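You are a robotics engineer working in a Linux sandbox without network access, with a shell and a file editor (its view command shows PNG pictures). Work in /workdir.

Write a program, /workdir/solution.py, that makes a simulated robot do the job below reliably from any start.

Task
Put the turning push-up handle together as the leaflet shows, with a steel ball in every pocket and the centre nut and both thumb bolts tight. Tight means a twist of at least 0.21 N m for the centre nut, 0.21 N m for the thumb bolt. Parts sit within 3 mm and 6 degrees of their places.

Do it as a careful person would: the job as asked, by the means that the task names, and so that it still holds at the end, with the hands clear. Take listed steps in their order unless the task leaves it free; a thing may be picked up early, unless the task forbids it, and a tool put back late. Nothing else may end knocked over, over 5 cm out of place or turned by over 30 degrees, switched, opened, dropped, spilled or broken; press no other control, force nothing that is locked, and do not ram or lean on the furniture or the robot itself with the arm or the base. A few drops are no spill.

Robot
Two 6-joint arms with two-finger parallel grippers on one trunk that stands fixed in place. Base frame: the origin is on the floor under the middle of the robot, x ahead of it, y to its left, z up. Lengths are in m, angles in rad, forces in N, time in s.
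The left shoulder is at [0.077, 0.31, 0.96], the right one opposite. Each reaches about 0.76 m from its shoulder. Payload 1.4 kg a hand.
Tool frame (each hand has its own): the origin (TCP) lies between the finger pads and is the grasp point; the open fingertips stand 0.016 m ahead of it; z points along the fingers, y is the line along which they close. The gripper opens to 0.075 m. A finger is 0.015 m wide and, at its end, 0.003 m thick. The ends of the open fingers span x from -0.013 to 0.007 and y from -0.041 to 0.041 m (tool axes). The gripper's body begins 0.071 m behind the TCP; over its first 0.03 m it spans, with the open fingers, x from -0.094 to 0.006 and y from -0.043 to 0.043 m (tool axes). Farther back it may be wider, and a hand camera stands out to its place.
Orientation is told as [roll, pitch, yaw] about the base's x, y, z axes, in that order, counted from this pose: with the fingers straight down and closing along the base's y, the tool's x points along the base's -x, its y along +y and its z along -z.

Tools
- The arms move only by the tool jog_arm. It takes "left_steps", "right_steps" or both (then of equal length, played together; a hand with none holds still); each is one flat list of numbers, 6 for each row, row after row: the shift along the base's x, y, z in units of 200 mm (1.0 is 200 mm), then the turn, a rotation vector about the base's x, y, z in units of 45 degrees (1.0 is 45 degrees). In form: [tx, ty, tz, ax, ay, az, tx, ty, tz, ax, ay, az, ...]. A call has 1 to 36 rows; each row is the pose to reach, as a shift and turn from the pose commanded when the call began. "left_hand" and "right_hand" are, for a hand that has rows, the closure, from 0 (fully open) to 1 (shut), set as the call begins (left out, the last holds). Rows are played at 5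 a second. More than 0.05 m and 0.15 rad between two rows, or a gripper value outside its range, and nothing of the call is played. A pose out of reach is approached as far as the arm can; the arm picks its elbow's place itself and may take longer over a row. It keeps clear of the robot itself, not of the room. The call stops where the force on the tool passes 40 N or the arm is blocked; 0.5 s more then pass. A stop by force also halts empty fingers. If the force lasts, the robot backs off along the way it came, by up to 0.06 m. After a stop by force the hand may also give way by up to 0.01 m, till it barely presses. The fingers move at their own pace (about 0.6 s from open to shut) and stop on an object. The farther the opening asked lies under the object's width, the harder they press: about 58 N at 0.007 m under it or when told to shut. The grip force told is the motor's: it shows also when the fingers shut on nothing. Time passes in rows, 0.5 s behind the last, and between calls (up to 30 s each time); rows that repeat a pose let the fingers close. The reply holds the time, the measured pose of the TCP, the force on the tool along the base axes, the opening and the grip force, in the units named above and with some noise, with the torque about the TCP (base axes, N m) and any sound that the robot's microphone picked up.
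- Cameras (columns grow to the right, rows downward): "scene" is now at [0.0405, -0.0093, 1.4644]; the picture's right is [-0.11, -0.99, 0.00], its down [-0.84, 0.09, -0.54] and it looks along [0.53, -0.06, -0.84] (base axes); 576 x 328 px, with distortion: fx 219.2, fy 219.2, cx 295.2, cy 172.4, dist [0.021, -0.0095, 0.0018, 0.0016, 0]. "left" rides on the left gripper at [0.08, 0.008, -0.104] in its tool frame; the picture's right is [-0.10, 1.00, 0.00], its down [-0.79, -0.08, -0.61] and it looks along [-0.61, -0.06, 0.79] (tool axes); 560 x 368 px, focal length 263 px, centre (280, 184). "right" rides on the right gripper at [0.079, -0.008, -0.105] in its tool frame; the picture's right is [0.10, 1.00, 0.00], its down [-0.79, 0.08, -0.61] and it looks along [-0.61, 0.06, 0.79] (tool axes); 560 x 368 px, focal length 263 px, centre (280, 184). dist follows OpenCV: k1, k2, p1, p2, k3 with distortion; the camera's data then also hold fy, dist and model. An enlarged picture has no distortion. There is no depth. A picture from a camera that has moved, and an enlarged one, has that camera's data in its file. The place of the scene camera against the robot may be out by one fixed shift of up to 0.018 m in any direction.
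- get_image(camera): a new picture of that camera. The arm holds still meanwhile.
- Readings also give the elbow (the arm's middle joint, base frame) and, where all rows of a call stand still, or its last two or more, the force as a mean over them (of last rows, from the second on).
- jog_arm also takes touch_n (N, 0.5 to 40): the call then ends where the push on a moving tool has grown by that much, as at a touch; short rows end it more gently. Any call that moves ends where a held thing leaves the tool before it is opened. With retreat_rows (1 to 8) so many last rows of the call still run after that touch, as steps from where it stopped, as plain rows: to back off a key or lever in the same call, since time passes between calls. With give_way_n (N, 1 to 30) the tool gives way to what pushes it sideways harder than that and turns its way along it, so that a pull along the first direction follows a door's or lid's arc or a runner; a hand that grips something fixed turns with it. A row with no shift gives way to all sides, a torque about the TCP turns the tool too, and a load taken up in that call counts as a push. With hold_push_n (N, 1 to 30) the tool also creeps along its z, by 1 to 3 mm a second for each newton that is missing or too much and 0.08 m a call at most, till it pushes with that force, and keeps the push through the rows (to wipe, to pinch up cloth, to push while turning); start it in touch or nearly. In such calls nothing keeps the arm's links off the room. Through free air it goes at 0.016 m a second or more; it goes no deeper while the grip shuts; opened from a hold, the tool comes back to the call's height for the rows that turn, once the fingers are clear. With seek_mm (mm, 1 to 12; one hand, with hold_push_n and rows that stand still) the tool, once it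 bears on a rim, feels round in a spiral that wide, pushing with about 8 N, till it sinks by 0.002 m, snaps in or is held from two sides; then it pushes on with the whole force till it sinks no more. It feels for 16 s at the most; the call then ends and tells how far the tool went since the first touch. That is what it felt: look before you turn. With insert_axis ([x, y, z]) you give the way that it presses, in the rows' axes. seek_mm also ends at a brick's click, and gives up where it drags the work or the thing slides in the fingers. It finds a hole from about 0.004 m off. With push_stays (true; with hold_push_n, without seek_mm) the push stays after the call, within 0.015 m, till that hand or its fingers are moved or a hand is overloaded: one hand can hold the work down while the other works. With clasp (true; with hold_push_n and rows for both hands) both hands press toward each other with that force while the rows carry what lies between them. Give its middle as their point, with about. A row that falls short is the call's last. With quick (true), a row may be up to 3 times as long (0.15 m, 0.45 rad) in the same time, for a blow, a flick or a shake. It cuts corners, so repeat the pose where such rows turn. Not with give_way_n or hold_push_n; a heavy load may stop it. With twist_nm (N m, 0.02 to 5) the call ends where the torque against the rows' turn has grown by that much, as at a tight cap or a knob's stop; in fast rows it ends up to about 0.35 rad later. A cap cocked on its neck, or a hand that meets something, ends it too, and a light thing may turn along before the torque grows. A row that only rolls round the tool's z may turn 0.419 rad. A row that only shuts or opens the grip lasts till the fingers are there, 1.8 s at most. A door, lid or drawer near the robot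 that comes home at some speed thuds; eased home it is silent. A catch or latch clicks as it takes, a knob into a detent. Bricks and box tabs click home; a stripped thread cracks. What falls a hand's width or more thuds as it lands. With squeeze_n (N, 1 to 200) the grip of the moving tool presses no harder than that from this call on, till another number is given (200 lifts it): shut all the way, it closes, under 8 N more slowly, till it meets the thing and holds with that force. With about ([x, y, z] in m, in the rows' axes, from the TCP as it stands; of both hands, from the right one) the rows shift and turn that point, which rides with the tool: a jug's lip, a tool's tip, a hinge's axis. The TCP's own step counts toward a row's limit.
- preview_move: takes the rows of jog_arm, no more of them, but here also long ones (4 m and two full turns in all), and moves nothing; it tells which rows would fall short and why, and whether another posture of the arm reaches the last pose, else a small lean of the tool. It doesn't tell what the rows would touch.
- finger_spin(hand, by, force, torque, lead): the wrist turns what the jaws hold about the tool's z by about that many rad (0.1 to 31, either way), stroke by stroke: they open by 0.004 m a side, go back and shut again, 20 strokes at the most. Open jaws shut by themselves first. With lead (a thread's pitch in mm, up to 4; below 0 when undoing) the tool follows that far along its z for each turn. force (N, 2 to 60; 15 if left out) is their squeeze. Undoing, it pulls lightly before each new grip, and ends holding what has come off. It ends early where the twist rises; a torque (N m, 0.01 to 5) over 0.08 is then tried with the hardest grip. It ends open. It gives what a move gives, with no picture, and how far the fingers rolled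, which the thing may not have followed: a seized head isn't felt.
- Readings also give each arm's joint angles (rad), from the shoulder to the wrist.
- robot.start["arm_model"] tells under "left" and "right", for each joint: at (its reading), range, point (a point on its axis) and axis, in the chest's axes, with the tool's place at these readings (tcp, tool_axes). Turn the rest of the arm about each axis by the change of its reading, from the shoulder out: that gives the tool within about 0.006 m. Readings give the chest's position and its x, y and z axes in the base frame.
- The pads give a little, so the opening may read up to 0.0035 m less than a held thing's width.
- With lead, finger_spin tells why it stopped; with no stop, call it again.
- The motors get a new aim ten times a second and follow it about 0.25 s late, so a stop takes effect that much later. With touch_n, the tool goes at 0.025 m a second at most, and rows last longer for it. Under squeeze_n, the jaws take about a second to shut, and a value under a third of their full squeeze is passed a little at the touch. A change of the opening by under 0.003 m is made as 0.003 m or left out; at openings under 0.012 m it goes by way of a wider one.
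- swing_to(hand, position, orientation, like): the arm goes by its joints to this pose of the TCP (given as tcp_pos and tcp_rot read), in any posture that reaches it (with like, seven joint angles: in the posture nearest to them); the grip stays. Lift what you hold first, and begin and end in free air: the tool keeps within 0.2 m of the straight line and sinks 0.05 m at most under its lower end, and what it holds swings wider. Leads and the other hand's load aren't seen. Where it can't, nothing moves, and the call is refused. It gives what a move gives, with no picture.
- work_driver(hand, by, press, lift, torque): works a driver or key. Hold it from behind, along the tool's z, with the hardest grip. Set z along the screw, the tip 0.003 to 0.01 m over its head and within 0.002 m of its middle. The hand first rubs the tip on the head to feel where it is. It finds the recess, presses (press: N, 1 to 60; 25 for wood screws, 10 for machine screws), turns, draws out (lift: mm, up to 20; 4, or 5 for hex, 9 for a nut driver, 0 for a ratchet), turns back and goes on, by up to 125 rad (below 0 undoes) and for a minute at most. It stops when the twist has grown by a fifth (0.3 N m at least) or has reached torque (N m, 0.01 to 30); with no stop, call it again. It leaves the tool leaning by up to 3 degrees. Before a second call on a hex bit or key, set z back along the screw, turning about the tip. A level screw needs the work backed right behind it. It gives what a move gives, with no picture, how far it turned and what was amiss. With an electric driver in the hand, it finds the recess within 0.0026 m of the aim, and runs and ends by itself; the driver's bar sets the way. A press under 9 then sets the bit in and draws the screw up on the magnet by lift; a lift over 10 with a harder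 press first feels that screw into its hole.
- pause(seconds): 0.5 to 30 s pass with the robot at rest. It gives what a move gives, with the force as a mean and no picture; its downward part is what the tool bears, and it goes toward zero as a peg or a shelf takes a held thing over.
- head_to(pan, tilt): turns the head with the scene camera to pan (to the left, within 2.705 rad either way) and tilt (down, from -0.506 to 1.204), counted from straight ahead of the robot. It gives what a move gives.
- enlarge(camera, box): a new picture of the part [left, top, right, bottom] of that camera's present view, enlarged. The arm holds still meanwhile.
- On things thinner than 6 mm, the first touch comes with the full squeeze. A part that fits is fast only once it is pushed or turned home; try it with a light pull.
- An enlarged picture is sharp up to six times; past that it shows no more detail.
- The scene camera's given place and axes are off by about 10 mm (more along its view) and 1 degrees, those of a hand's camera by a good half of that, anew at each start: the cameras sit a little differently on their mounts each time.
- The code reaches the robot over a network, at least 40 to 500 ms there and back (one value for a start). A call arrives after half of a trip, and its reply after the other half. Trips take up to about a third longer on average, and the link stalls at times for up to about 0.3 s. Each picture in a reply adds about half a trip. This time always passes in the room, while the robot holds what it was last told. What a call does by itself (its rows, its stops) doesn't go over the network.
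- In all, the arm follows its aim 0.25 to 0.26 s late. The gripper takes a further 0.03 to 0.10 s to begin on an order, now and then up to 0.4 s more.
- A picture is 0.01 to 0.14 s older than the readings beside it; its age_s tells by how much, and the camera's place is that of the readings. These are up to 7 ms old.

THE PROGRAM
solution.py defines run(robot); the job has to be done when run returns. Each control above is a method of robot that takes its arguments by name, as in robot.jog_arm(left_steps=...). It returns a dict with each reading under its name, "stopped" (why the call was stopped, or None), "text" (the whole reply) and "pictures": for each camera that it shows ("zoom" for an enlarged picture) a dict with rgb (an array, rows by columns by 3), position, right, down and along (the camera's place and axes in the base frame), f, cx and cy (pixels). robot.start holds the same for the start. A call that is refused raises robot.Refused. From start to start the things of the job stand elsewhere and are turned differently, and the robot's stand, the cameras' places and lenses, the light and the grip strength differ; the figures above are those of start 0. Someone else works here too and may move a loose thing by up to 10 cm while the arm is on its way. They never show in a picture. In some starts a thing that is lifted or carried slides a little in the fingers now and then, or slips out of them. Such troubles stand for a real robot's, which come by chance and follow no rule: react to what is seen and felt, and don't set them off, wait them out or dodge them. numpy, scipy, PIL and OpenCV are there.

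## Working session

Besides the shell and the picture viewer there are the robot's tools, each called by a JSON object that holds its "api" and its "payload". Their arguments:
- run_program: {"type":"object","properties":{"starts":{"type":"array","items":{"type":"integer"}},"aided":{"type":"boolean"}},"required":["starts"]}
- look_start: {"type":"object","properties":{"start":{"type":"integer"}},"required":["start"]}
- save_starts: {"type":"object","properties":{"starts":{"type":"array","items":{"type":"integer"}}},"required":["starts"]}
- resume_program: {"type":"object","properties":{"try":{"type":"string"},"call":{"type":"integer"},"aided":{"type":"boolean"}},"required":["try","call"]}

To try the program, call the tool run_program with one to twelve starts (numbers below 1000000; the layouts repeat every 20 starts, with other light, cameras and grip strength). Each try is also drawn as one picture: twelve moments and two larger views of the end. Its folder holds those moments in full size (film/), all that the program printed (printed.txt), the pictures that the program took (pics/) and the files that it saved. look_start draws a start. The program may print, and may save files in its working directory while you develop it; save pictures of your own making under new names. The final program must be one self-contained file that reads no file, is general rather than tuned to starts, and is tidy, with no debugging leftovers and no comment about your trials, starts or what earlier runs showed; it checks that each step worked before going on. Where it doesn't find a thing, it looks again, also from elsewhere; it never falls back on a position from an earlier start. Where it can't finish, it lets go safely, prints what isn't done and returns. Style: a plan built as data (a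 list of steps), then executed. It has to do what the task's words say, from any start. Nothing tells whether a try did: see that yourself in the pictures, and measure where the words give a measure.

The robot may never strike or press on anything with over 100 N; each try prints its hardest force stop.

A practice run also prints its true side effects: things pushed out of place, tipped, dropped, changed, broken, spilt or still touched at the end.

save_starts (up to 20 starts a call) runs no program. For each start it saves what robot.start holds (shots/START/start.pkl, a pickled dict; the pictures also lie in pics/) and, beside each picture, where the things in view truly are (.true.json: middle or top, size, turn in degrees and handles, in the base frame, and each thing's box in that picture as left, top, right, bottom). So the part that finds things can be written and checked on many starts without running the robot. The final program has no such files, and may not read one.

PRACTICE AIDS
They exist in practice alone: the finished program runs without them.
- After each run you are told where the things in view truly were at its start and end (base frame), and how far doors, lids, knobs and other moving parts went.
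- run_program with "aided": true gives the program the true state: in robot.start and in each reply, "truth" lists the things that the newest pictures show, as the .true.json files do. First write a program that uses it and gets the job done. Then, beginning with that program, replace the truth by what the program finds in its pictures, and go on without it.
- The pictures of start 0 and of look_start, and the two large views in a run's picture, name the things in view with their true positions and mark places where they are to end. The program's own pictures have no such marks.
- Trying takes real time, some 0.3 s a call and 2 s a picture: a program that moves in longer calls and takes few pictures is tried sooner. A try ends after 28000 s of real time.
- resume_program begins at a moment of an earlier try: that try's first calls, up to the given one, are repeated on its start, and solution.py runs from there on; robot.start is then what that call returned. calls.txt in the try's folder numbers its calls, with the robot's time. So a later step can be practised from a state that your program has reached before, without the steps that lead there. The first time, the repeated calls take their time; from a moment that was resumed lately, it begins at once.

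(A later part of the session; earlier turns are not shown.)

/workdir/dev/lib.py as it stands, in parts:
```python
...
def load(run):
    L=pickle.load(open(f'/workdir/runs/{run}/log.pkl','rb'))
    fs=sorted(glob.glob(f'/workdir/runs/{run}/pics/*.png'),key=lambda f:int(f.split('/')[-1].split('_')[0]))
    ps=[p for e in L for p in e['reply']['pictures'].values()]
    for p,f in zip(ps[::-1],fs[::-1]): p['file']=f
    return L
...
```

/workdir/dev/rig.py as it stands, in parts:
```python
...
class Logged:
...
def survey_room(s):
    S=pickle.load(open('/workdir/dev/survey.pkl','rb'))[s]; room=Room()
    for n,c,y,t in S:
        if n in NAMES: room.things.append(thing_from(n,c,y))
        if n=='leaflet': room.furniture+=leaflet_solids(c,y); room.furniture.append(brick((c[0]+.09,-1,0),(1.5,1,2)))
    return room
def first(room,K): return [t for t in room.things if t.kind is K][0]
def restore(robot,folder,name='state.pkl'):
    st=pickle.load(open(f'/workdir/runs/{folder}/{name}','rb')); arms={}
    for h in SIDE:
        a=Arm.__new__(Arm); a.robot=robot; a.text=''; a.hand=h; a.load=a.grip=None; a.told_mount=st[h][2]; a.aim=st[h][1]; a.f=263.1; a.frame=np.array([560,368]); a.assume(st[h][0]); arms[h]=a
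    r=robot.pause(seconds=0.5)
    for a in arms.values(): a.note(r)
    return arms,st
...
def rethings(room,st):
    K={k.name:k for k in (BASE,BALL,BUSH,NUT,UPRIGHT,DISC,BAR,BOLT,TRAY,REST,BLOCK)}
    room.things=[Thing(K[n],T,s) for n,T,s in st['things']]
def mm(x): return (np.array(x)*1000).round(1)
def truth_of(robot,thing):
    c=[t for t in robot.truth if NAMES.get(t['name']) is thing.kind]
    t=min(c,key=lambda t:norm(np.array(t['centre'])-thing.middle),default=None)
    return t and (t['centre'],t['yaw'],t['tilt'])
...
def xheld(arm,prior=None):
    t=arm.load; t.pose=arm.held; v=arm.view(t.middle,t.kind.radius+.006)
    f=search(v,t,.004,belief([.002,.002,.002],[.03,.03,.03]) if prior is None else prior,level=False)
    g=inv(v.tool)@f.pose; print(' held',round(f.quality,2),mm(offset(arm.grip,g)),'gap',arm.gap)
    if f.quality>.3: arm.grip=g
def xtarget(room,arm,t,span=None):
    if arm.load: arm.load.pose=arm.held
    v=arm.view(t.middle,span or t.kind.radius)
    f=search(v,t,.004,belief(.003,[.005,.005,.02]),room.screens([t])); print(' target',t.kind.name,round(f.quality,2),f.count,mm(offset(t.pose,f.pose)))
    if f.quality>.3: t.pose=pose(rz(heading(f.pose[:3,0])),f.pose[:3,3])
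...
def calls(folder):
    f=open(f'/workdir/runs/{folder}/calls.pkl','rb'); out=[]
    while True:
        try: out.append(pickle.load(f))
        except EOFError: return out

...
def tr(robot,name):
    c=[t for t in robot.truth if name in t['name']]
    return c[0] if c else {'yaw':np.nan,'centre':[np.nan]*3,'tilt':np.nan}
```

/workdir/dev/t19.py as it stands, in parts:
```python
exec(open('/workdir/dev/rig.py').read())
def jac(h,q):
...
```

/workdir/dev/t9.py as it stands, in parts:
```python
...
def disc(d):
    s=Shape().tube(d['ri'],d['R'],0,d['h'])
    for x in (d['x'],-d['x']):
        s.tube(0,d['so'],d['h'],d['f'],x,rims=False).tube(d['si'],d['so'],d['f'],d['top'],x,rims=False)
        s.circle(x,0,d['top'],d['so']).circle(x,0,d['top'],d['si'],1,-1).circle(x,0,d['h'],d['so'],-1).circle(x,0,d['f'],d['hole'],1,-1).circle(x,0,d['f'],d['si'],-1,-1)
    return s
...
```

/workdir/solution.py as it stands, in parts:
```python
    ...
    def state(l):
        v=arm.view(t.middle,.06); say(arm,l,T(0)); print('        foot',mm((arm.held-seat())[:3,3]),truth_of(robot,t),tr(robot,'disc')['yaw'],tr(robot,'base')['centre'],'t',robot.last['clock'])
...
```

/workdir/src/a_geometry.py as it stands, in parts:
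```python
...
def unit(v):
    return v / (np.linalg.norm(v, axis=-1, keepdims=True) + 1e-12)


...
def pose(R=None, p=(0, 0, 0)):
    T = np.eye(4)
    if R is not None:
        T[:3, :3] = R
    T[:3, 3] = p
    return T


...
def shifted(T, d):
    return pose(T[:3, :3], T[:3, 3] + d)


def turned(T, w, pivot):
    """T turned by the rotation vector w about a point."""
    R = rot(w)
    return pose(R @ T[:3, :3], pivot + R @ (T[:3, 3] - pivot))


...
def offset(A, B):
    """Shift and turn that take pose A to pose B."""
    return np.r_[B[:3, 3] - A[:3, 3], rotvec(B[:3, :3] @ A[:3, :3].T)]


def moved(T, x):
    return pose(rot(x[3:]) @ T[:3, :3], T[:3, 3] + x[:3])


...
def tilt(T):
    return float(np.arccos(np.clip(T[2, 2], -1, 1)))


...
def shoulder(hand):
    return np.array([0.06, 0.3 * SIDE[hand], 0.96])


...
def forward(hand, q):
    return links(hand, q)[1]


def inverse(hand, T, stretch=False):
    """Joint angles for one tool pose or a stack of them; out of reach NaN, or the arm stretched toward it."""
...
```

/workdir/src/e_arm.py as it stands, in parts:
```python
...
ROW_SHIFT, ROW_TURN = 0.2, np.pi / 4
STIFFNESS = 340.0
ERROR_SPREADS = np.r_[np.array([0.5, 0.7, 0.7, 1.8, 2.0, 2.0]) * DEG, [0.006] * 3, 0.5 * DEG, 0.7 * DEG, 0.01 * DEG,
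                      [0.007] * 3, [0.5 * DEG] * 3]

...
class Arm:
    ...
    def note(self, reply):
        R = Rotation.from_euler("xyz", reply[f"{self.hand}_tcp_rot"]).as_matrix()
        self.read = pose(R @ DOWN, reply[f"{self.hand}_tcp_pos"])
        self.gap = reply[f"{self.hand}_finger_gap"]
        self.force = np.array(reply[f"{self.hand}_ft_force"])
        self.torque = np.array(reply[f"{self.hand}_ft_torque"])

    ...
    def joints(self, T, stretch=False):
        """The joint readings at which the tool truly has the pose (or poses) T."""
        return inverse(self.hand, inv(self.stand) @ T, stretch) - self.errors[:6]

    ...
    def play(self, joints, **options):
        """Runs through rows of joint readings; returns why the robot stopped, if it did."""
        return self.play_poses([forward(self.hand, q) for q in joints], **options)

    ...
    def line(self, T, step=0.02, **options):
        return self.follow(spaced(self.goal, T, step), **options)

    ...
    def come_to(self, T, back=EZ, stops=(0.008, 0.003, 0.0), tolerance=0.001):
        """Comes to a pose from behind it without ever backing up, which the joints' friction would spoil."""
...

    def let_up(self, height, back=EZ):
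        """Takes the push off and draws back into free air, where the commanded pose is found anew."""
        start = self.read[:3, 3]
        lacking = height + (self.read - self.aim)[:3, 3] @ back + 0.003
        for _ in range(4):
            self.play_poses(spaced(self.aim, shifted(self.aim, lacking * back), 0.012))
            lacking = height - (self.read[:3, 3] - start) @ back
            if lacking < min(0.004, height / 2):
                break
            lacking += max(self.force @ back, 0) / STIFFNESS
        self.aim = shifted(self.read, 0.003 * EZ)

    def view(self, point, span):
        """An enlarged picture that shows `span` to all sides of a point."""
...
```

```bash
cd /workdir; cat runs/023_start10/printed.txt | cut -c1-420
```

```text
 look upright 0.81 [-5.6  2.   0.9  2.5 -0.2  0.3] ([0.344, 0.285, 0.77], -175.0, 0) [0.3384 0.287  0.7409]
 look upright 0.83 [-0.   0.9 -0.1  3.2  0.1  1.8] ([0.344, 0.285, 0.77], -175.0, 0) [0.3384 0.288  0.7408]
 at grasp [-0.3 -0.4  0.4  0.4 -0.5  2.6]
 gap 0.0209 
 held 0.96 [-1.2 -0.9  1.4  5.6 -2.1 -2.2] gap 0.0209
 target disc 0.96 314 [ 1.   1.2  0.4 -3.3 -2.4 10. ]
 held 0.93 [-0.  -0.1  0.1  0.7  3.1 -1.9] gap 0.0209
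 target disc 0.92 324 [-0.   1.1 -0.  -2.3 -3.   1.2]
checkpoint 21
seek (0, 0, 0)
   over tool [ 0.  -0.1 10.8  2.1  4.3  0.7] F [ 1.4 -0.2  0.4] T [0.03 0.09 0.  ] gap 0.0209 | 
        foot [-0.2 -0.  10.8] ([0.53, 0.007, 0.827], 151.0, 0) 32.0 [0.484, -0.022, 0.767] t 793.8
   seek tool [  -1.4    0.4    4.7  -65.7 -118.8   10.7] F [-2.1  2.4  8.1] T [-0.03  0.    0.  ] gap 0.0209 | the left tool went since the first touch: [0.0, 0.0003, -0.0008]
        foot [ 4.3 -2.8  5.5] ([0.532, 0.006, 0.824], 152.0, 8) 31.0 [0.484, -0.022, 0.767] t 812.0
   up tool [-24.9  15.7  23.8  10.   -3.9  -1.3] F [-0.1 -0.3 -0.4] T [ 0.01 -0.03  0.  ] gap 0.0209 | 
        foot [-24.7  16.2  23.8] ([0.506, 0.024, 0.84], 151.0, 1) 35.0 [0.484, -0.022, 0.767] t 816.0
 held 0.86 [-0.2  0.2 -0.  -3.  -7.2  1. ] gap 0.0209
 target disc 0.92 335 [-0.6  0.1 -0.5  1.   0.4 43. ]
seek (0.002, 0, 0)
   over tool [0.3 0.1 9.9 0.9 2.5 1.9] F [-10.4   6.5  -1.2] T [-0.01 -0.08  0.05] gap 0.0209 | 
        foot [0.2 0.1 9.9] ([0.529, 0.01, 0.825], 152.0, 0) 35.0 [0.484, -0.022, 0.767] t 829.3
   seek tool [   1.1    0.9    4.6  -88.8 -124.7  -13.4] F [-5.8  2.6  9.2] T [-0.07 -0.03  0.09] gap 0.0209 | the left tool went since the first touch: [0.0, 0.0003, -0.0013]
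        foot [ 7.1 -3.5  5.5] ([0.532, 0.007, 0.824], 151.0, 9) 31.0 [0.484, -0.022, 0.767] t 848.1
   up tool [-23.5  18.2  23.2 -10.2  -6.2   1. ] F [ 0.  -0.3 -0.6] T [-0.05  0.02 -0.04] gap 0.0209 | 
        foot [-23.2  17.7  23.2] ([0.505, 0.026, 0.839], 151.0, 1) 36.0 [0.484, -0.022, 0.767] t 851.0
 held 0.84 [-0.2  0.1  0.  -1.1 -6.8  0.3] gap 0.0209
 target disc 0.9 344 [ 0.8  1.5 -0.3  1.9  0.9 13.5]
seek (0, 0.002, 0)
   over tool [ 0.1  0.8 13.1  3.   3.  -1.3] F [-2.5  1.9 -0.3] T [-0.04  0.01  0.  ] gap 0.0209 | 
        foot [-0.   1.  13.1] ([0.53, 0.014, 0.828], 151.0, 1) 36.0 [0.484, -0.022, 0.767] t 858.9
   seek tool [   0.7    4.3    6.6  -66.3 -107.    -0.6] F [-4.3  1.7  7.4] T [0.08 0.04 0.05] gap 0.0209 | the left tool went since the first touch: [0.0002, 0.0, 0.0003]
        foot [5.9 1.1 7.2] ([0.532, 0.013, 0.825], 151.0, 7) 32.0 [0.484, -0.022, 0.767] t 877.5
   up tool [-21.   21.8  24.9   2.4   5.4   1.7] F [-2.   1.3 -0.6] T [ 0.01  0.02 -0.01] gap 0.0209 | 
        foot [-21.3  22.   24.9] ([0.508, 0.033, 0.84], 151.0, 1) 32.0 [0.484, -0.022, 0.767] t 881.4
 held 0.9 [ 0.3 -0.  -0.1  0.1  8.5 -0.1] gap 0.0209
 target disc 0.93 343 [  0.8  -0.7  -0.1  -0.   -2.2 -47.3]
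seek (-0.002, -0.001, 0)
   over tool [-2.  -1.4  9.5  2.7  1.5  2. ] F [ 2.5 -2.1  0.6] T [0.01 0.01 0.  ] gap 0.0209 | 
        foot [-2.1 -1.3  9.5] ([0.529, 0.008, 0.824], 151.0, 0) 32.0 [0.484, -0.022, 0.767] t 893.6
   seek tool [  4.9  -7.    7.6 -34.  -58.1   1.1] F [ 2.  -0.8  7.4] T [ 0.03  0.13 -0.03] gap 0.0209 | the left tool went since the first touch: [0.0081, -0.0051, -0.0001]
        foot [ 7.7 -8.7  7.9] ([0.538, 0.002, 0.824], 152.0, 4) 32.0 [0.484, -0.022, 0.767] t 898.3
   up tool [-6.4 -0.1 27.3  1.  -2.   1.4] F [-2.2  2.5 -1.9] T [-0.06 -0.03 -0.01] gap 0.0209 | 
        foot [-6.3  0.  27.3] ([0.525, 0.01, 0.842], 152.0, 0) 32.0 [0.484, -0.022, 0.767] t 901.1
 held 0.93 [ 0.1 -0.1 -0.   1.8  1.8 -0.6] gap 0.0209
 target disc 0.94 338 [ -0.7  -1.9   0.5  -0.   -1.2 -11.2]
```

```bash
cd /workdir; cat >> dev/rig.py <<'E'
def jac(h,q):
    T=forward(h,q); return np.array([offset(T,forward(h,q+1e-5*e))/1e-5 for e in np.eye(6)]).T
def rd(e,h):
    R=Rotation.from_euler('xyz',e[h+'_tcp_rot']).as_matrix(); return pose(R@DOWN,e[h+'_tcp_pos'])
E
cat > dev/t20.py <<'E'
exec(open('/workdir/dev/rig.py').read())
C=calls('022_start10'); st=pickle.load(open('runs/020_start10/state.pkl','rb')); h='left'; aim=st[h][1]
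for i,(n,k,e) in enumerate(C):
    if n=='jog_arm' and h+'_steps' in k:
        aim=moved(aim,np.array(k[h+'_steps'][-6:])*np.repeat((.2,np.pi/4),3))
        qa=inverse(h,aim); qr=inverse(h,rd(e,h)); J=jac(h,qr); F=np.r_[e[h+'_ft_force'],e[h+'_ft_torque']]
        print(i,'lag',mm(qa-qr),'tau',(-J.T@F).round(2),'F',F, 'Jz',J[2].round(2))
E
python dev/t20.py
```

```text
3 lag [ 2.9  3.2 -5.1  4.8  4.5 -4.5] tau [-0.28 -0.07 -0.02  0.11 -0.22  0.06] F [-0.3   1.3  -0.5   0.02 -0.03  0.  ] Jz [ 0.   -0.2  -0.22  0.03  0.01  0.  ]
4 lag [-1.8 -2.6  6.9  1.4  8.5 -0.4] tau [-0.11  0.39  0.34  0.01 -0.05  0.04] F [-0.1   0.5   1.7  -0.01  0.04 -0.03] Jz [ 0.   -0.26 -0.25 -0.05 -0.    0.  ]
6 lag [ 3.8 -3.5 10.4 -3.3  8.7 -6.7] tau [ 0.04  0.46  0.71  0.28  0.03 -0.03] F [ 1.1  -0.3   1.3   0.01  0.05  0.02] Jz [ 0.   -0.26 -0.23 -0.05 -0.01  0.  ]
8 lag [ 4.2  4.5 -4.8 10.6  6.9 -9.7] tau [ 0.18 -0.28 -1.   -0.59  0.1   0.03] F [-2.7  -0.3   0.5  -0.01 -0.03 -0.05] Jz [ 0.   -0.26 -0.22 -0.05 -0.    0.  ]
9 lag [  3.3   5.5 -12.2   9.3   5.4  -9.6] tau [ 0.31 -0.01 -0.2  -0.14  0.18 -0.02] F [-0.7  -1.    0.4   0.    0.   -0.02] Jz [ 0.   -0.26 -0.21 -0.05 -0.    0.  ]
10 lag [ 1.3  5.9 -6.   3.   5.6 -8.3] tau [-0.05 -0.3  -0.51 -0.24 -0.03  0.  ] F [-0.9   0.2  -0.6   0.   -0.01  0.01] Jz [ 0.   -0.26 -0.21 -0.05 -0.    0.  ]
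11 lag [ 2.1  6.3 -2.5  3.4  5.2 -7.5] tau [-0.1   0.45  0.53  0.19 -0.03 -0.01] F [ 0.6   0.3   1.4  -0.02  0.02  0.01] Jz [ 0.   -0.26 -0.21 -0.05 -0.    0.  ]
12 lag [ 1.9  5.9 -5.2  8.9  5.4 -5.9] tau [-0.23  0.25  0.44  0.18 -0.1   0.03] F [ 0.9   0.8   0.6  -0.03  0.06 -0.01] Jz [ 0.   -0.26 -0.21 -0.05 -0.    0.  ]
13 lag [ 2.3  5.8 -5.8  9.4  5.3 -6.3] tau [-0.07  0.28  0.22  0.03 -0.03  0.02] F [ 0.    0.3   1.2  -0.01  0.03 -0.01] Jz [ 0.   -0.26 -0.21 -0.05 -0.    0.  ]
14 lag [ -3.1  -6.4 -11.3  11.4   7.7  -3.5] tau [ 0.2  -0.29  0.25  0.42  0.12 -0.08] F [ 1.9  -1.   -2.5   0.   -0.07  0.04] Jz [ 0.   -0.25 -0.24 -0.04 -0.    0.  ]
15 lag [ -1.2   8.6 -21.6  16.8  -2.5  -8.4] tau [-0.09 -1.27 -1.56 -1.32 -0.02 -0.03] F [-4.4   2.9  -1.5  -0.02  0.    0.04] Jz [ 0.   -0.54 -0.3  -0.05 -0.01  0.  ]
18 lag [ 0.2 -6.6 10.8 -4.  -1.  -8.3] tau [-0.09  0.55  1.04  1.07 -0.01 -0.01] F [ 3.9  -2.3   0.2   0.    0.03  0.01] Jz [ 0.   -0.53 -0.3  -0.05 -0.    0.  ]
19 lag [  0.3 -19.9  13.7  -5.5   0.4  -5.4] tau [ 0.24  0.09  0.52  0.64  0.03 -0.04] F [ 2.1  -1.9  -0.4   0.04 -0.01  0.03] Jz [ 0.   -0.53 -0.3  -0.05 -0.    0.  ]
20 lag [ -0.6 -16.9  13.4  -8.2   1.7  -2.5] tau [-0.36  0.38  1.77  2.09 -0.14 -0.  ] F [ 8.1  -4.4  -1.1   0.05  0.04  0.03] Jz [ 0.   -0.53 -0.3  -0.05 -0.    0.  ]
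23 lag [  1.4  -5.8  11.8 -10.4   0.3  -4.8] tau [ 0.48  1.4   1.11  0.53  0.14 -0.08] F [ 1.1  -1.8   2.3   0.03  0.03  0.04] Jz [ 0.   -0.53 -0.3  -0.05 -0.    0.  ]
25 lag [  2.   13.1   2.7 -11.3   0.2  -4.3] tau [ 0.46  2.3   1.71  0.68  0.14 -0.02] F [ 1.7  -2.    4.    0.08  0.1  -0.02] Jz [ 0.   -0.53 -0.31 -0.05 -0.    0.  ]
27 lag [  2.1  17.2  21.1 -13.6   1.8  -4.2] tau [-0.41  2.45  1.84  0.75 -0.07 -0.  ] F [ 2.6  -0.8   4.2   0.03  0.12  0.01] Jz [ 0.   -0.54 -0.31 -0.06 -0.    0.  ]
29 lag [  2.3  33.7  17.7 -19.8   1.5  -4.4] tau [-0.47  3.3   2.12  0.57 -0.07  0.03] F [ 1.8  -0.1   6.1   0.06  0.17 -0.02] Jz [ 0.   -0.54 -0.31 -0.06 -0.    0.  ]
31 lag [  2.2  40.9  31.7 -36.9   1.   -5.1] tau [0.01 5.25 3.55 1.14 0.07 0.01] F [ 2.8  -1.7   9.4   0.09  0.19 -0.04] Jz [ 0.   -0.54 -0.31 -0.06 -0.    0.  ]
33 lag [  1.5  15.9 -19.4  13.2   2.3  -3.8] tau [-0.01 -0.9  -1.22 -0.97 -0.06 -0.  ] F [-3.4   2.1  -0.9   0.03 -0.06  0.03] Jz [ 0.   -0.54 -0.31 -0.05 -0.    0.  ]
34 lag [ 0.5  1.3  0.4  3.9  4.  -4.7] tau [ 0.52 -1.09 -1.08 -0.69  0.14 -0.03] F [-2.7   0.6  -1.5   0.   -0.02  0.  ] Jz [ 0.   -0.54 -0.31 -0.05 -0.01  0.  ]
35 lag [ -0.8  17.3 -31.5  26.8   4.4  -3.5] tau [-0.36 -2.05 -2.91 -2.69 -0.12  0.04] F [-9.    6.4  -2.4  -0.03 -0.06  0.  ] Jz [ 0.   -0.54 -0.31 -0.06 -0.01  0.  ]
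38 lag [  0.3  15.2 -25.4  22.8   4.   -4.6] tau [-0.18 -0.69 -0.82 -0.69 -0.04  0.01] F [-2.1   1.7  -0.9  -0.01  0.01  0.  ] Jz [ 0.   -0.54 -0.31 -0.06 -0.01  0.  ]
39 lag [ 3.9  9.9 -7.7  6.9 -2.7 -1.6] tau [-0.51  0.4   0.54  0.34 -0.14 -0.01] F [1.7  1.   0.5  0.01 0.02 0.  ] Jz [ 0.   -0.41 -0.19  0.06 -0.05  0.  ]
41 lag [ 5.9  0.8  0.1 -0.3 -3.1 -6.7] tau [-0.31  0.61  0.94  0.6  -0.02 -0.07] F [3.   0.4  0.5  0.   0.06 0.  ] Jz [ 0.   -0.4  -0.18  0.06 -0.05  0.  ]
43 lag [ 5.3  9.3 -1.9  1.7 -2.4 -7.3] tau [ 0.22  0.05 -0.22 -0.25  0.08  0.02] F [-1.1  -0.4   0.5   0.   -0.03  0.  ] Jz [ 0.   -0.4  -0.18  0.06 -0.05  0.  ]
44 lag [  4.5  15.8 -16.1  17.4  -2.8 -10.1] tau [-0.35  0.96  1.88  1.38 -0.   -0.19] F [ 6.2   0.1  -0.1   0.02  0.05  0.03] Jz [ 0.   -0.4  -0.18  0.06 -0.05  0.  ]
45 lag [  6.7   7.1  -9.1  10.9  -3.8 -10.4] tau [ 0.17 -1.1  -2.35 -1.82 -0.09  0.22] F [-8.    0.5   0.6  -0.01 -0.05  0.  ] Jz [ 0.   -0.4  -0.17  0.07 -0.05  0.  ]
46 lag [  5.4   9.5 -12.1  14.2  -1.8 -11.4] tau [ 0.22  0.32  0.18 -0.03  0.11 -0.01] F [ 0.3  -0.5   0.8   0.01  0.05 -0.03] Jz [ 0.   -0.4  -0.17  0.06 -0.05  0.  ]
47 lag [  8.2  -0.9 -25.1  28.7  -2.3 -14.2] tau [-0.42 -0.26  0.78  1.09 -0.13 -0.05] F [ 3.8   0.6  -2.2  -0.04 -0.08  0.  ] Jz [ 0.   -0.4  -0.18  0.07 -0.05  0.  ]
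48 lag [  2.5 -12.5  -0.4   1.8  -9.4  -4.8] tau [-0.65  0.62  1.37  1.28 -0.07 -0.26] F [ 4.9  -2.9   0.2   0.01  0.01  0.01] Jz [ 0.   -0.49 -0.27 -0.01 -0.08  0.  ]
51 lag [  1.1 -11.7  -2.    2.3 -14.2  -5. ] tau [-0.18  0.07  0.71  0.76 -0.04 -0.18] F [ 2.9  -2.3  -0.5   0.05  0.04  0.01] Jz [ 0.   -0.49 -0.27 -0.02 -0.08  0.  ]
52 lag [  3.6 -12.6   4.3   3.  -16.5  -8.9] tau [ 0.14  0.29  0.42  0.28  0.09 -0.03] F [ 1.   -1.2   0.4   0.04  0.05 -0.05] Jz [ 0.   -0.49 -0.27 -0.02 -0.08  0.  ]
53 lag [  3.9  -7.2  -3.1   6.2 -13.2  -6.7] tau [-0.68  0.62  1.95  1.83 -0.09 -0.4 ] F [ 6.9  -4.8  -0.5   0.04  0.03  0.02] Jz [ 0.   -0.49 -0.27 -0.02 -0.08  0.  ]
56 lag [  2.6   2.6   3.6  -3.2 -11.   -4. ] tau [ 0.35  0.26 -0.06 -0.23  0.12  0.07] F [-1.1   0.2   0.8   0.03  0.   -0.03] Jz [ 0.   -0.49 -0.27 -0.02 -0.08  0.  ]
58 lag [  4.6  13.   14.  -19.9  -9.3  -4.1] tau [-0.98  2.37  2.73  1.69 -0.01 -0.33] F [ 6.5  -3.6   3.2   0.12 -0.04  0.  ] Jz [ 0.   -0.49 -0.27 -0.02 -0.08  0.  ]
60 lag [  2.6  24.5  17.4 -28.5  -2.7  -4.1] tau [-0.69  2.39  1.35  0.12  0.04 -0.03] F [ 1.    0.9   4.9   0.17 -0.05  0.  ] Jz [ 0.   -0.49 -0.27 -0.02 -0.08  0.  ]
62 lag [ -0.9  38.1  19.1 -39.7   8.2  -2.4] tau [-0.33  3.15  1.54 -0.13  0.29 -0.03] F [-0.2   1.    6.8   0.21 -0.01  0.03] Jz [ 0.   -0.49 -0.27 -0.02 -0.08  0.  ]
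64 lag [ -2.9  47.7  28.2 -55.2  16.1  -1.8] tau [-1.34  4.72  2.5   0.04  0.24 -0.08] F [ 1.2   2.3   9.9   0.24 -0.03  0.05] Jz [ 0.   -0.49 -0.27 -0.02 -0.09  0.  ]
66 lag [ 2.1  7.1 -0.2  4.2  9.5 -3.7] tau [ 0.94 -1.53 -2.83 -2.26  0.05  0.53] F [-8.6   5.9  -0.9  -0.09 -0.04 -0.06] Jz [ 0.   -0.49 -0.27 -0.02 -0.08  0.  ]
67 lag [  1.   -8.3  22.5 -12.2  10.2  -2.3] tau [-0.26  0.07 -0.47 -0.56 -0.    0.11] F [-1.7   2.3   0.7  -0.07  0.01  0.01] Jz [ 0.   -0.49 -0.27 -0.02 -0.08  0.  ]
68 lag [  1.8 -20.6  13.1  -4.2   9.2  -1.4] tau [ 0.37 -0.8  -1.04 -0.76 -0.02  0.16] F [-2.9   1.8  -1.1  -0.04  0.    0.  ] Jz [ 0.   -0.49 -0.27 -0.01 -0.08  0.  ]
71 lag [ 5.4 -7.8  4.7  3.2 10.7 -8.8] tau [ 0.22  0.26  0.72  0.31  0.18 -0.04] F [ 1.9  -0.3   1.7  -0.03  0.01  0.03] Jz [ 0.   -0.2  -0.22  0.03  0.01  0.  ]
```

```bash
cd /workdir; python - <<'E'
s=open('src/e_arm.py').read()
s=s.replace('STIFFNESS = 340.0\n','STIFFNESS = 340.0\nJOINT_STIFFNESS = np.array([80.0, 80.0, 80.0, 10.0, 10.0, 10.0])\n')
s=s.replace('''    def let_up(''','''    def lag(self):
        """How far the joints trail what they were told."""
        return inverse(self.hand, self.aim, True) - inverse(self.hand, self.read, True)

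    def bearing(self, T, force, point, twist=0.0):
        """Joint aims with which the tool, held up at the pose T, presses with a force at a point."""
        q = self.joints(T, True)
        rates = np.array([offset(self.at(q), self.at(q + 1e-5 * e)) for e in np.eye(6)]) / 1e-5
        return q + rates @ np.r_[force, np.cross(point - T[:3, 3], force) + twist * EZ] / JOINT_STIFFNESS

    def let_up(''')
open('src/e_arm.py','w').write(s)
E
cat > solution.py <<'E'
exec(open('/workdir/dev/rig.py').read())
def run(robot):
    robot=Logged(robot); room=survey_room(10)
    arms,st=restore(robot,'023_start10'); rethings(room,st); base=first(room,BASE); disc=first(room,DISC); nut=first(room,NUT)
    side=1; t=first(room,UPRIGHT); arm=arms['left']; arm.load,arm.grip,tg=t,st['grip'],st['tg']
    seat=lambda: shifted(disc.pose,disc.pose[:3,:3]@(side*SOCKET_X,0,SOCKET_FLOOR))
    def T(up,d=(0,0,0)): return pose(tg[:3,:3],seat()[:3,3]+up*EZ+d)@inv(arm.grip)
    def state(l):
        v=arm.view(t.middle,.06); print('   ',l,'foot',mm((arm.held-seat())[:3,3]),'tilt',round(tilt(arm.held)/DEG,1),'F',arm.force,truth_of(robot,t),tr(robot,'disc')['yaw'],tr(robot,'base')['centre'])
    for e in ((0,0,0),(.001,.0017,0),(-.001,-.0017,0),(.0017,-.001,0),(-.0017,.001,0)):
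        print('error',e); mouth=seat()[:3,3]+.0085*EZ+e; d=unit((shoulder('left')-mouth)*(1,1,0))
        def at(a,along,up): return shifted(turned(T(.0085,e),a*DEG*np.cross(EZ,d),mouth),along*d+up*EZ)
        arm.line(at(9,-.003,.016),.005); arm.come_to(at(9,-.003,.004)); state('over'); lag=arm.lag()
        def run_(keys):
            rows=[]
            for A,B in zip(keys,keys[1:]):
                for s in np.linspace(0,1,B[0]+1)[1:]:
                    a,al,up,fl,fz=(1-s)*np.array(A[1:])+s*np.array(B[1:]); rows.append(arm.bearing(at(a,al,up),fl*d-fz*EZ,mouth)+lag)
            arm.play(rows)
        K=[(0,9,-.003,.004,0,0),(6,9,-.003,-.001,0,.7),(12,9,.001,-.002,1.,1.5),(14,0,0,-.005,.3,2.),(8,0,0,-.0085,0,3.)]
        for i,l in enumerate(('touch','drag','level','sink')): run_(K[i:i+2]); state(l)
        run_([K[-1],(8,0,0,-.0085,0,-.5),(12,0,0,.012,0,-1)]); state('up'); xheld(arm); xtarget(room,arm,disc)
E
```

```text
(no output)
```

{"api": "resume_program", "payload": {"try": "023_start10", "call": 436, "aided": true}}

```text
start 10: the program ran to its end; ended at 915 s after 91 calls; force stops 0; side effects: push leg is still touched; picture: runs/024_start10/film.png
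truly, at the start (base frame, m): handle base middle [0.48, -0.025, 0.767], turned -90.0 degrees; steel ball middle [0.29, 0.172, 0.748], turned 173.0 degrees; steel ball middle [0.336, 0.04, 0.748], turned 17.0 degrees; steel ball middle [0.391, 0.312, 0.748], turned 170.0 degrees; steel ball middle [0.477, 0.204, 0.748], turned -116.0 degrees; steel ball middle [0.346, 0.172, 0.756], turned -14.0 degrees; steel ball middle [0.305, -0.012, 0.748], turned 50.0 degrees; bronze bush middle [0.494, 0.101, 0.753], turned -49.0 degrees; turning disc middle [0.377, -0.262, 0.753], turned 4.0 degrees; grip bar middle [0.653, -0.262, 0.756], turned 82.0 degrees; upright middle [0.344, 0.285, 0.77], turned -175.0 degrees; upright middle [0.48, 0.252, 0.77], turned 96.0 degrees; centre nut middle [0.332, -0.107, 0.748], turned 3.0 degrees; thumb bolt middle [0.607, -0.155, 0.749], turned 20.0 degrees; thumb bolt middle [0.552, -0.341, 0.749], turned -86.0 degrees; leaflet middle [0.654, 0.115, 0.882], turned -90.0 degrees
truly, at the end (base frame, m): handle base middle [0.483, -0.022, 0.767], turned -92.0 degrees; bronze bush middle [0.483, -0.022, 0.765], turned 124.0 degrees; turning disc middle [0.483, -0.021, 0.781], turned 34.0 degrees; grip bar middle [0.653, -0.262, 0.756], turned 82.0 degrees; upright middle [0.531, 0.009, 0.837], turned 152.0 degrees; upright middle [0.48, 0.252, 0.77], turned 96.0 degrees; centre nut middle [0.483, -0.022, 0.786], turned 36.0 degrees; thumb bolt middle [0.607, -0.155, 0.749], turned 20.0 degrees; thumb bolt middle [0.552, -0.341, 0.749], turned -86.0 degrees; leaflet middle [0.654, 0.115, 0.882], turned -90.0 degrees; yellow plug middle [0.355, -0.611, 0.747], turned 1.0 degrees; green plug middle [0.427, -0.641, 0.747], turned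 1.0 degrees
[ 2.5 -1.8 -0.1] ([0.528, 0.009, 0.829], 151.0, 9) 33.0 [0.483, -0.022, 0.767]
    touch foot [ 1.  -3.   8.3] tilt 9.0 F [-7.4  4.4 -0.8] ([0.527, 0.009, 0.824], 151.0, 9) 33.0 [0.483, -0.022, 0.767]
    drag foot [-1.2 -0.3  1.7] tilt 8.7 F [ 6.8 -3.6  0. ] ([0.526, 0.012, 0.817], 151.0, 8) 34.0 [0.483, -0.022, 0.767]
    level foot [-2.6  0.1 -0.6] tilt 0.5 F [-6.9  3.2 -0.4] ([0.529, 0.01, 0.816], 151.0, 1) 34.0 [0.483, -0.022, 0.767]
    sink foot [-2.4 -0.4 -1.2] tilt 0.6 F [-5.2  2.3  2.1] ([0.529, 0.01, 0.815], 151.0, 1) 34.0 [0.483, -0.022, 0.767]
    up foot [ 2.4 -2.9 23.6] tilt 0.7 F [ 4.6 -3.  -0.8] ([0.532, 0.007, 0.839], 151.0, 0) 34.0 [0.483, -0.022, 0.767]
 held 0.95 [-0.  -0.1  0.1  0.8  0.3 -0.3] gap 0.0209
 target disc 0.92 333 [-0.6 -0.9  0.1 -1.3 -0.8  5.2]
error (0.0017, -0.001, 0)
    over foot [ 3.5 -2.2 11.8] tilt 8.9 F [-3.6  2.1  0.1] ([0.529, 0.009, 0.827], 151.0, 9) 34.0 [0.483, -0.022, 0.767]
    touch foot [ 4.  -2.5  8.2] tilt 8.9 F [0.3 0.1 3.3] ([0.529, 0.009, 0.824], 151.0, 9) 34.0 [0.483, -0.022, 0.767]
    drag foot [-0.7  0.4  4.4] tilt 8.3 F [ 2.1 -0.7  1.6] ([0.525, 0.012, 0.82], 151.0, 8) 34.0 [0.483, -0.022, 0.767]
    level foot [-1.1  1.4 -0.9] tilt 0.8 F [-4.1  1.5 -0.2] ([0.529, 0.01, 0.816], 151.0, 1) 34.0 [0.483, -0.022, 0.767]
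    sink foot [-1.1  1.1 -1.3] tilt 1.0 F [0.  0.3 3.5] ([0.529, 0.01, 0.815], 151.0, 1) 34.0 [0.483, -0.022, 0.767]
    up foot [ 5.5 -2.9 25.9] tilt 0.8 F [-3.7  2.3 -0.5] ([0.534, 0.006, 0.842], 151.0, 1) 34.0 [0.483, -0.022, 0.767]
 held 0.97 [-0.   0.1 -0.1 -1.4 -3.2  0.4] gap 0.0209
 target disc 0.94 331 [ 0.1  0.2 -0.3 -0.8 -0.9  0.3]
error (-0.0017, 0.001, 0)
    over foot [ 0.7 -1.6 15.8] tilt 9.0 F [-6.   3.9 -1.3] ([0.527, 0.01, 0.831], 151.0, 9) 34.0 [0.483, -0.022, 0.767]
    touch foot [-0.  -0.6  7. ] tilt 9.0 F [-3.3  2.6  1.4] ([0.526, 0.011, 0.822], 151.0, 9) 34.0 [0.483, -0.022, 0.767]
    drag foot [-0.9 -0.2  1.7] tilt 9.1 F [ 9.9 -5.5  0.7] ([0.525, 0.012, 0.817], 152.0, 9) 34.0 [0.483, -0.022, 0.767]
    level foot [-2.2  1.1 -0.1] tilt 0.3 F [ 8.9 -5.2  3.4] ([0.528, 0.011, 0.815], 152.0, 1) 34.0 [0.483, -0.022, 0.767]
    sink foot [-1.9  1.7 -0.5] tilt 0.2 F [ 6.4 -3.5  2.4] ([0.528, 0.011, 0.815], 152.0, 1) 34.0 [0.483, -0.022, 0.767]
    up foot [ 1.7 -0.6 22.3] tilt 0.8 F [-0.4  0.  -0.7] ([0.531, 0.009, 0.837], 152.0, 0) 34.0 [0.483, -0.022, 0.767]
 held 0.96 [-0.  -0.1  0.1  2.1  1.9 -0.7] gap 0.0209
 target disc 0.92 340 [-0.3  0.   0.1 -1.1 -1.1 11.4]
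```

```bash
cd /workdir; cat runs/024_start10/printed.txt | cut -c1-420
```

```text
error (0, 0, 0)
    over foot [ 3.9 -1.9 12.4] tilt 9.6 F [ 3.1 -1.6  0.1] ([0.529, 0.007, 0.827], 152.0, 9) 32.0 [0.484, -0.022, 0.767]
    touch foot [ 2.1 -1.2 12. ] tilt 9.1 F [ 1.1 -0.7 -0.6] ([0.528, 0.008, 0.828], 151.0, 9) 32.0 [0.484, -0.022, 0.767]
    drag foot [-0.5  0.9  3.5] tilt 8.9 F [ 2.5 -2.1 -0.2] ([0.526, 0.011, 0.819], 151.0, 9) 32.0 [0.484, -0.022, 0.767]
    level foot [-1.6  1.9  1.6] tilt 0.4 F [-4.8  2.7 -1.1] ([0.53, 0.009, 0.818], 151.0, 1) 33.0 [0.483, -0.022, 0.767]
    sink foot [-1.4  1.6 -0.8] tilt 0.4 F [0.7 0.2 3. ] ([0.53, 0.009, 0.815], 151.0, 1) 33.0 [0.483, -0.022, 0.767]
    up foot [ 4.1 -1.7 27.2] tilt 1.1 F [ 1.1 -0.3 -1.1] ([0.534, 0.006, 0.843], 151.0, 1) 33.0 [0.483, -0.022, 0.767]
 held 0.94 [-0.1  0.2 -0.  -3.6 -3.4  1.3] gap 0.0209
 target disc 0.95 332 [ 0.2  0.3  0.1 -2.  -0.2 13.2]
error (0.001, 0.0017, 0)
    over foot [ 3.9 -0.6 13.6] tilt 9.2 F [ 0.4 -0.5 -0.7] ([0.529, 0.01, 0.829], 151.0, 9) 33.0 [0.483, -0.022, 0.767]
    touch foot [2.  1.6 8.2] tilt 8.7 F [-0.6  0.5  0.7] ([0.528, 0.011, 0.824], 151.0, 8) 33.0 [0.483, -0.022, 0.767]
    drag foot [-0.1  2.7  3. ] tilt 8.8 F [ 1.6 -1.7 -0.4] ([0.526, 0.012, 0.819], 151.0, 9) 33.0 [0.483, -0.022, 0.767]
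    level foot [-1.4  2.7 -0.4] tilt 0.4 F [-2.9  2.  -1.7] ([0.529, 0.011, 0.816], 151.0, 1) 33.0 [0.483, -0.022, 0.767]
    sink foot [-0.9  2.7 -1.4] tilt 0.7 F [-6.9  3.5  2.8] ([0.53, 0.01, 0.815], 151.0, 1) 33.0 [0.483, -0.022, 0.767]
    up foot [ 2.7  0.6 23.7] tilt 0.7 F [-8.   4.4 -2.8] ([0.533, 0.009, 0.839], 151.0, 1) 33.0 [0.483, -0.022, 0.767]
 held 0.94 [ 0.  -0.  -0.1  1.1 -2.4 -0.4] gap 0.0209
 target disc 0.92 335 [ 0.2  0.8 -0.1 -1.  -0.7 11.5]
error (-0.001, -0.0017, 0)
    over foot [ 1.7 -3.3 13.6] tilt 9.3 F [ 2.5 -1.8 -0.1] ([0.528, 0.009, 0.829], 151.0, 9) 33.0 [0.483, -0.022, 0.767]
    touch foot [ 1.  -3.   8.3] tilt 9.0 F [-7.4  4.4 -0.8] ([0.527, 0.009, 0.824], 151.0, 9) 33.0 [0.483, -0.022, 0.767]
    drag foot [-1.2 -0.3  1.7] tilt 8.7 F [ 6.8 -3.6  0. ] ([0.526, 0.012, 0.817], 151.0, 8) 34.0 [0.483, -0.022, 0.767]
    level foot [-2.6  0.1 -0.6] tilt 0.5 F [-6.9  3.2 -0.4] ([0.529, 0.01, 0.816], 151.0, 1) 34.0 [0.483, -0.022, 0.767]
    sink foot [-2.4 -0.4 -1.2] tilt 0.6 F [-5.2  2.3  2.1] ([0.529, 0.01, 0.815], 151.0, 1) 34.0 [0.483, -0.022, 0.767]
    up foot [ 2.4 -2.9 23.6] tilt 0.7 F [ 4.6 -3.  -0.8] ([0.532, 0.007, 0.839], 151.0, 0) 34.0 [0.483, -0.022, 0.767]
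 held 0.95 [-0.  -0.1  0.1  0.8  0.3 -0.3] gap 0.0209
 target disc 0.92 333 [-0.6 -0.9  0.1 -1.3 -0.8  5.2]
error (0.0017, -0.001, 0)
    over foot [ 3.5 -2.2 11.8] tilt 8.9 F [-3.6  2.1  0.1] ([0.529, 0.009, 0.827], 151.0, 9) 34.0 [0.483, -0.022, 0.767]
    touch foot [ 4.  -2.5  8.2] tilt 8.9 F [0.3 0.1 3.3] ([0.529, 0.009, 0.824], 151.0, 9) 34.0 [0.483, -0.022, 0.767]
    drag foot [-0.7  0.4  4.4] tilt 8.3 F [ 2.1 -0.7  1.6] ([0.525, 0.012, 0.82], 151.0, 8) 34.0 [0.483, -0.022, 0.767]
    level foot [-1.1  1.4 -0.9] tilt 0.8 F [-4.1  1.5 -0.2] ([0.529, 0.01, 0.816], 151.0, 1) 34.0 [0.483, -0.022, 0.767]
    sink foot [-1.1  1.1 -1.3] tilt 1.0 F [0.  0.3 3.5] ([0.529, 0.01, 0.815], 151.0, 1) 34.0 [0.483, -0.022, 0.767]
    up foot [ 5.5 -2.9 25.9] tilt 0.8 F [-3.7  2.3 -0.5] ([0.534, 0.006, 0.842], 151.0, 1) 34.0 [0.483, -0.022, 0.767]
 held 0.97 [-0.   0.1 -0.1 -1.4 -3.2  0.4] gap 0.0209
 target disc 0.94 331 [ 0.1  0.2 -0.3 -0.8 -0.9  0.3]
error (-0.0017, 0.001, 0)
    over foot [ 0.7 -1.6 15.8] tilt 9.0 F [-6.   3.9 -1.3] ([0.527, 0.01, 0.831], 151.0, 9) 34.0 [0.483, -0.022, 0.767]
    touch foot [-0.  -0.6  7. ] tilt 9.0 F [-3.3  2.6  1.4] ([0.526, 0.011, 0.822], 151.0, 9) 34.0 [0.483, -0.022, 0.767]
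    drag foot [-0.9 -0.2  1.7] tilt 9.1 F [ 9.9 -5.5  0.7] ([0.525, 0.012, 0.817], 152.0, 9) 34.0 [0.483, -0.022, 0.767]
    level foot [-2.2  1.1 -0.1] tilt 0.3 F [ 8.9 -5.2  3.4] ([0.528, 0.011, 0.815], 152.0, 1) 34.0 [0.483, -0.022, 0.767]
    sink foot [-1.9  1.7 -0.5] tilt 0.2 F [ 6.4 -3.5  2.4] ([0.528, 0.011, 0.815], 152.0, 1) 34.0 [0.483, -0.022, 0.767]
    up foot [ 1.7 -0.6 22.3] tilt 0.8 F [-0.4  0.  -0.7] ([0.531, 0.009, 0.837], 152.0, 0) 34.0 [0.483, -0.022, 0.767]
 held 0.96 [-0.  -0.1  0.1  2.1  1.9 -0.7] gap 0.0209
 target disc 0.92 340 [-0.3  0.   0.1 -1.1 -1.1 11.4]
```

```bash
cd /workdir; ls; ls src dev runs; wc -l src/* dev/*.py
```

```text
dev
pics
runs
shots
solution.py
src
start0
dev:
__pycache__
aimat.py
base.pkl
base0.py
cal.pkl
fing.pkl
kin0.py
lib.py
mont.py
obs.pkl
poses.pkl
rig.py
show.py
survey.pkl
t0.py
t1.py
t10.py
t11.py
t12.py
t13.py
t14.py
t15.py
t16.py
t17.py
t18.py
t19.py
t2.py
t20.py
t3.py
t4.py
t5.py
t6.py
t7.py
t8.py
t9.py
vis0.py

runs:
002_start0
003_start0
004_start0
004_start1
004_start10
005_start0
005_start10
006_start10
007_start10
008_start10
009_start10
010_start10
011_start10
012_start10
013_start10
014_start10
015_start10
016_start10
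017_start10
018_start10
019_start10
020_start10
021_start10
022_start10
023_start10
024_start10

src:
a_geometry.py
b_shapes.py
c_parts.py
d_fit.py
e_arm.py
f_room.py
g_calibrate.py
h_grasp.py
   167 src/a_geometry.py
   129 src/b_shapes.py
   171 src/c_parts.py
   146 src/d_fit.py
   161 src/e_arm.py
   124 src/f_room.py
   122 src/g_calibrate.py
   104 src/h_grasp.py
     0 dev/aimat.py
    80 dev/base0.py
    19 dev/kin0.py
    52 dev/lib.py
     7 dev/mont.py
   108 dev/rig.py
     9 dev/show.py
     5 dev/t0.py
     8 dev/t1.py
     8 dev/t10.py
    41 dev/t11.py
    22 dev/t12.py
    31 dev/t13.py
    12 dev/t14.py
    17 dev/t15.py
    22 dev/t16.py
    19 dev/t17.py
    10 dev/t18.py
    18 dev/t19.py
     9 dev/t2.py
     7 dev/t20.py
    14 dev/t3.py
     9 dev/t4.py
    30 dev/t5.py
    19 dev/t6.py
    16 dev/t7.py
    32 dev/t8.py
    30 dev/t9.py
   160 dev/vis0.py
  1938 total
```

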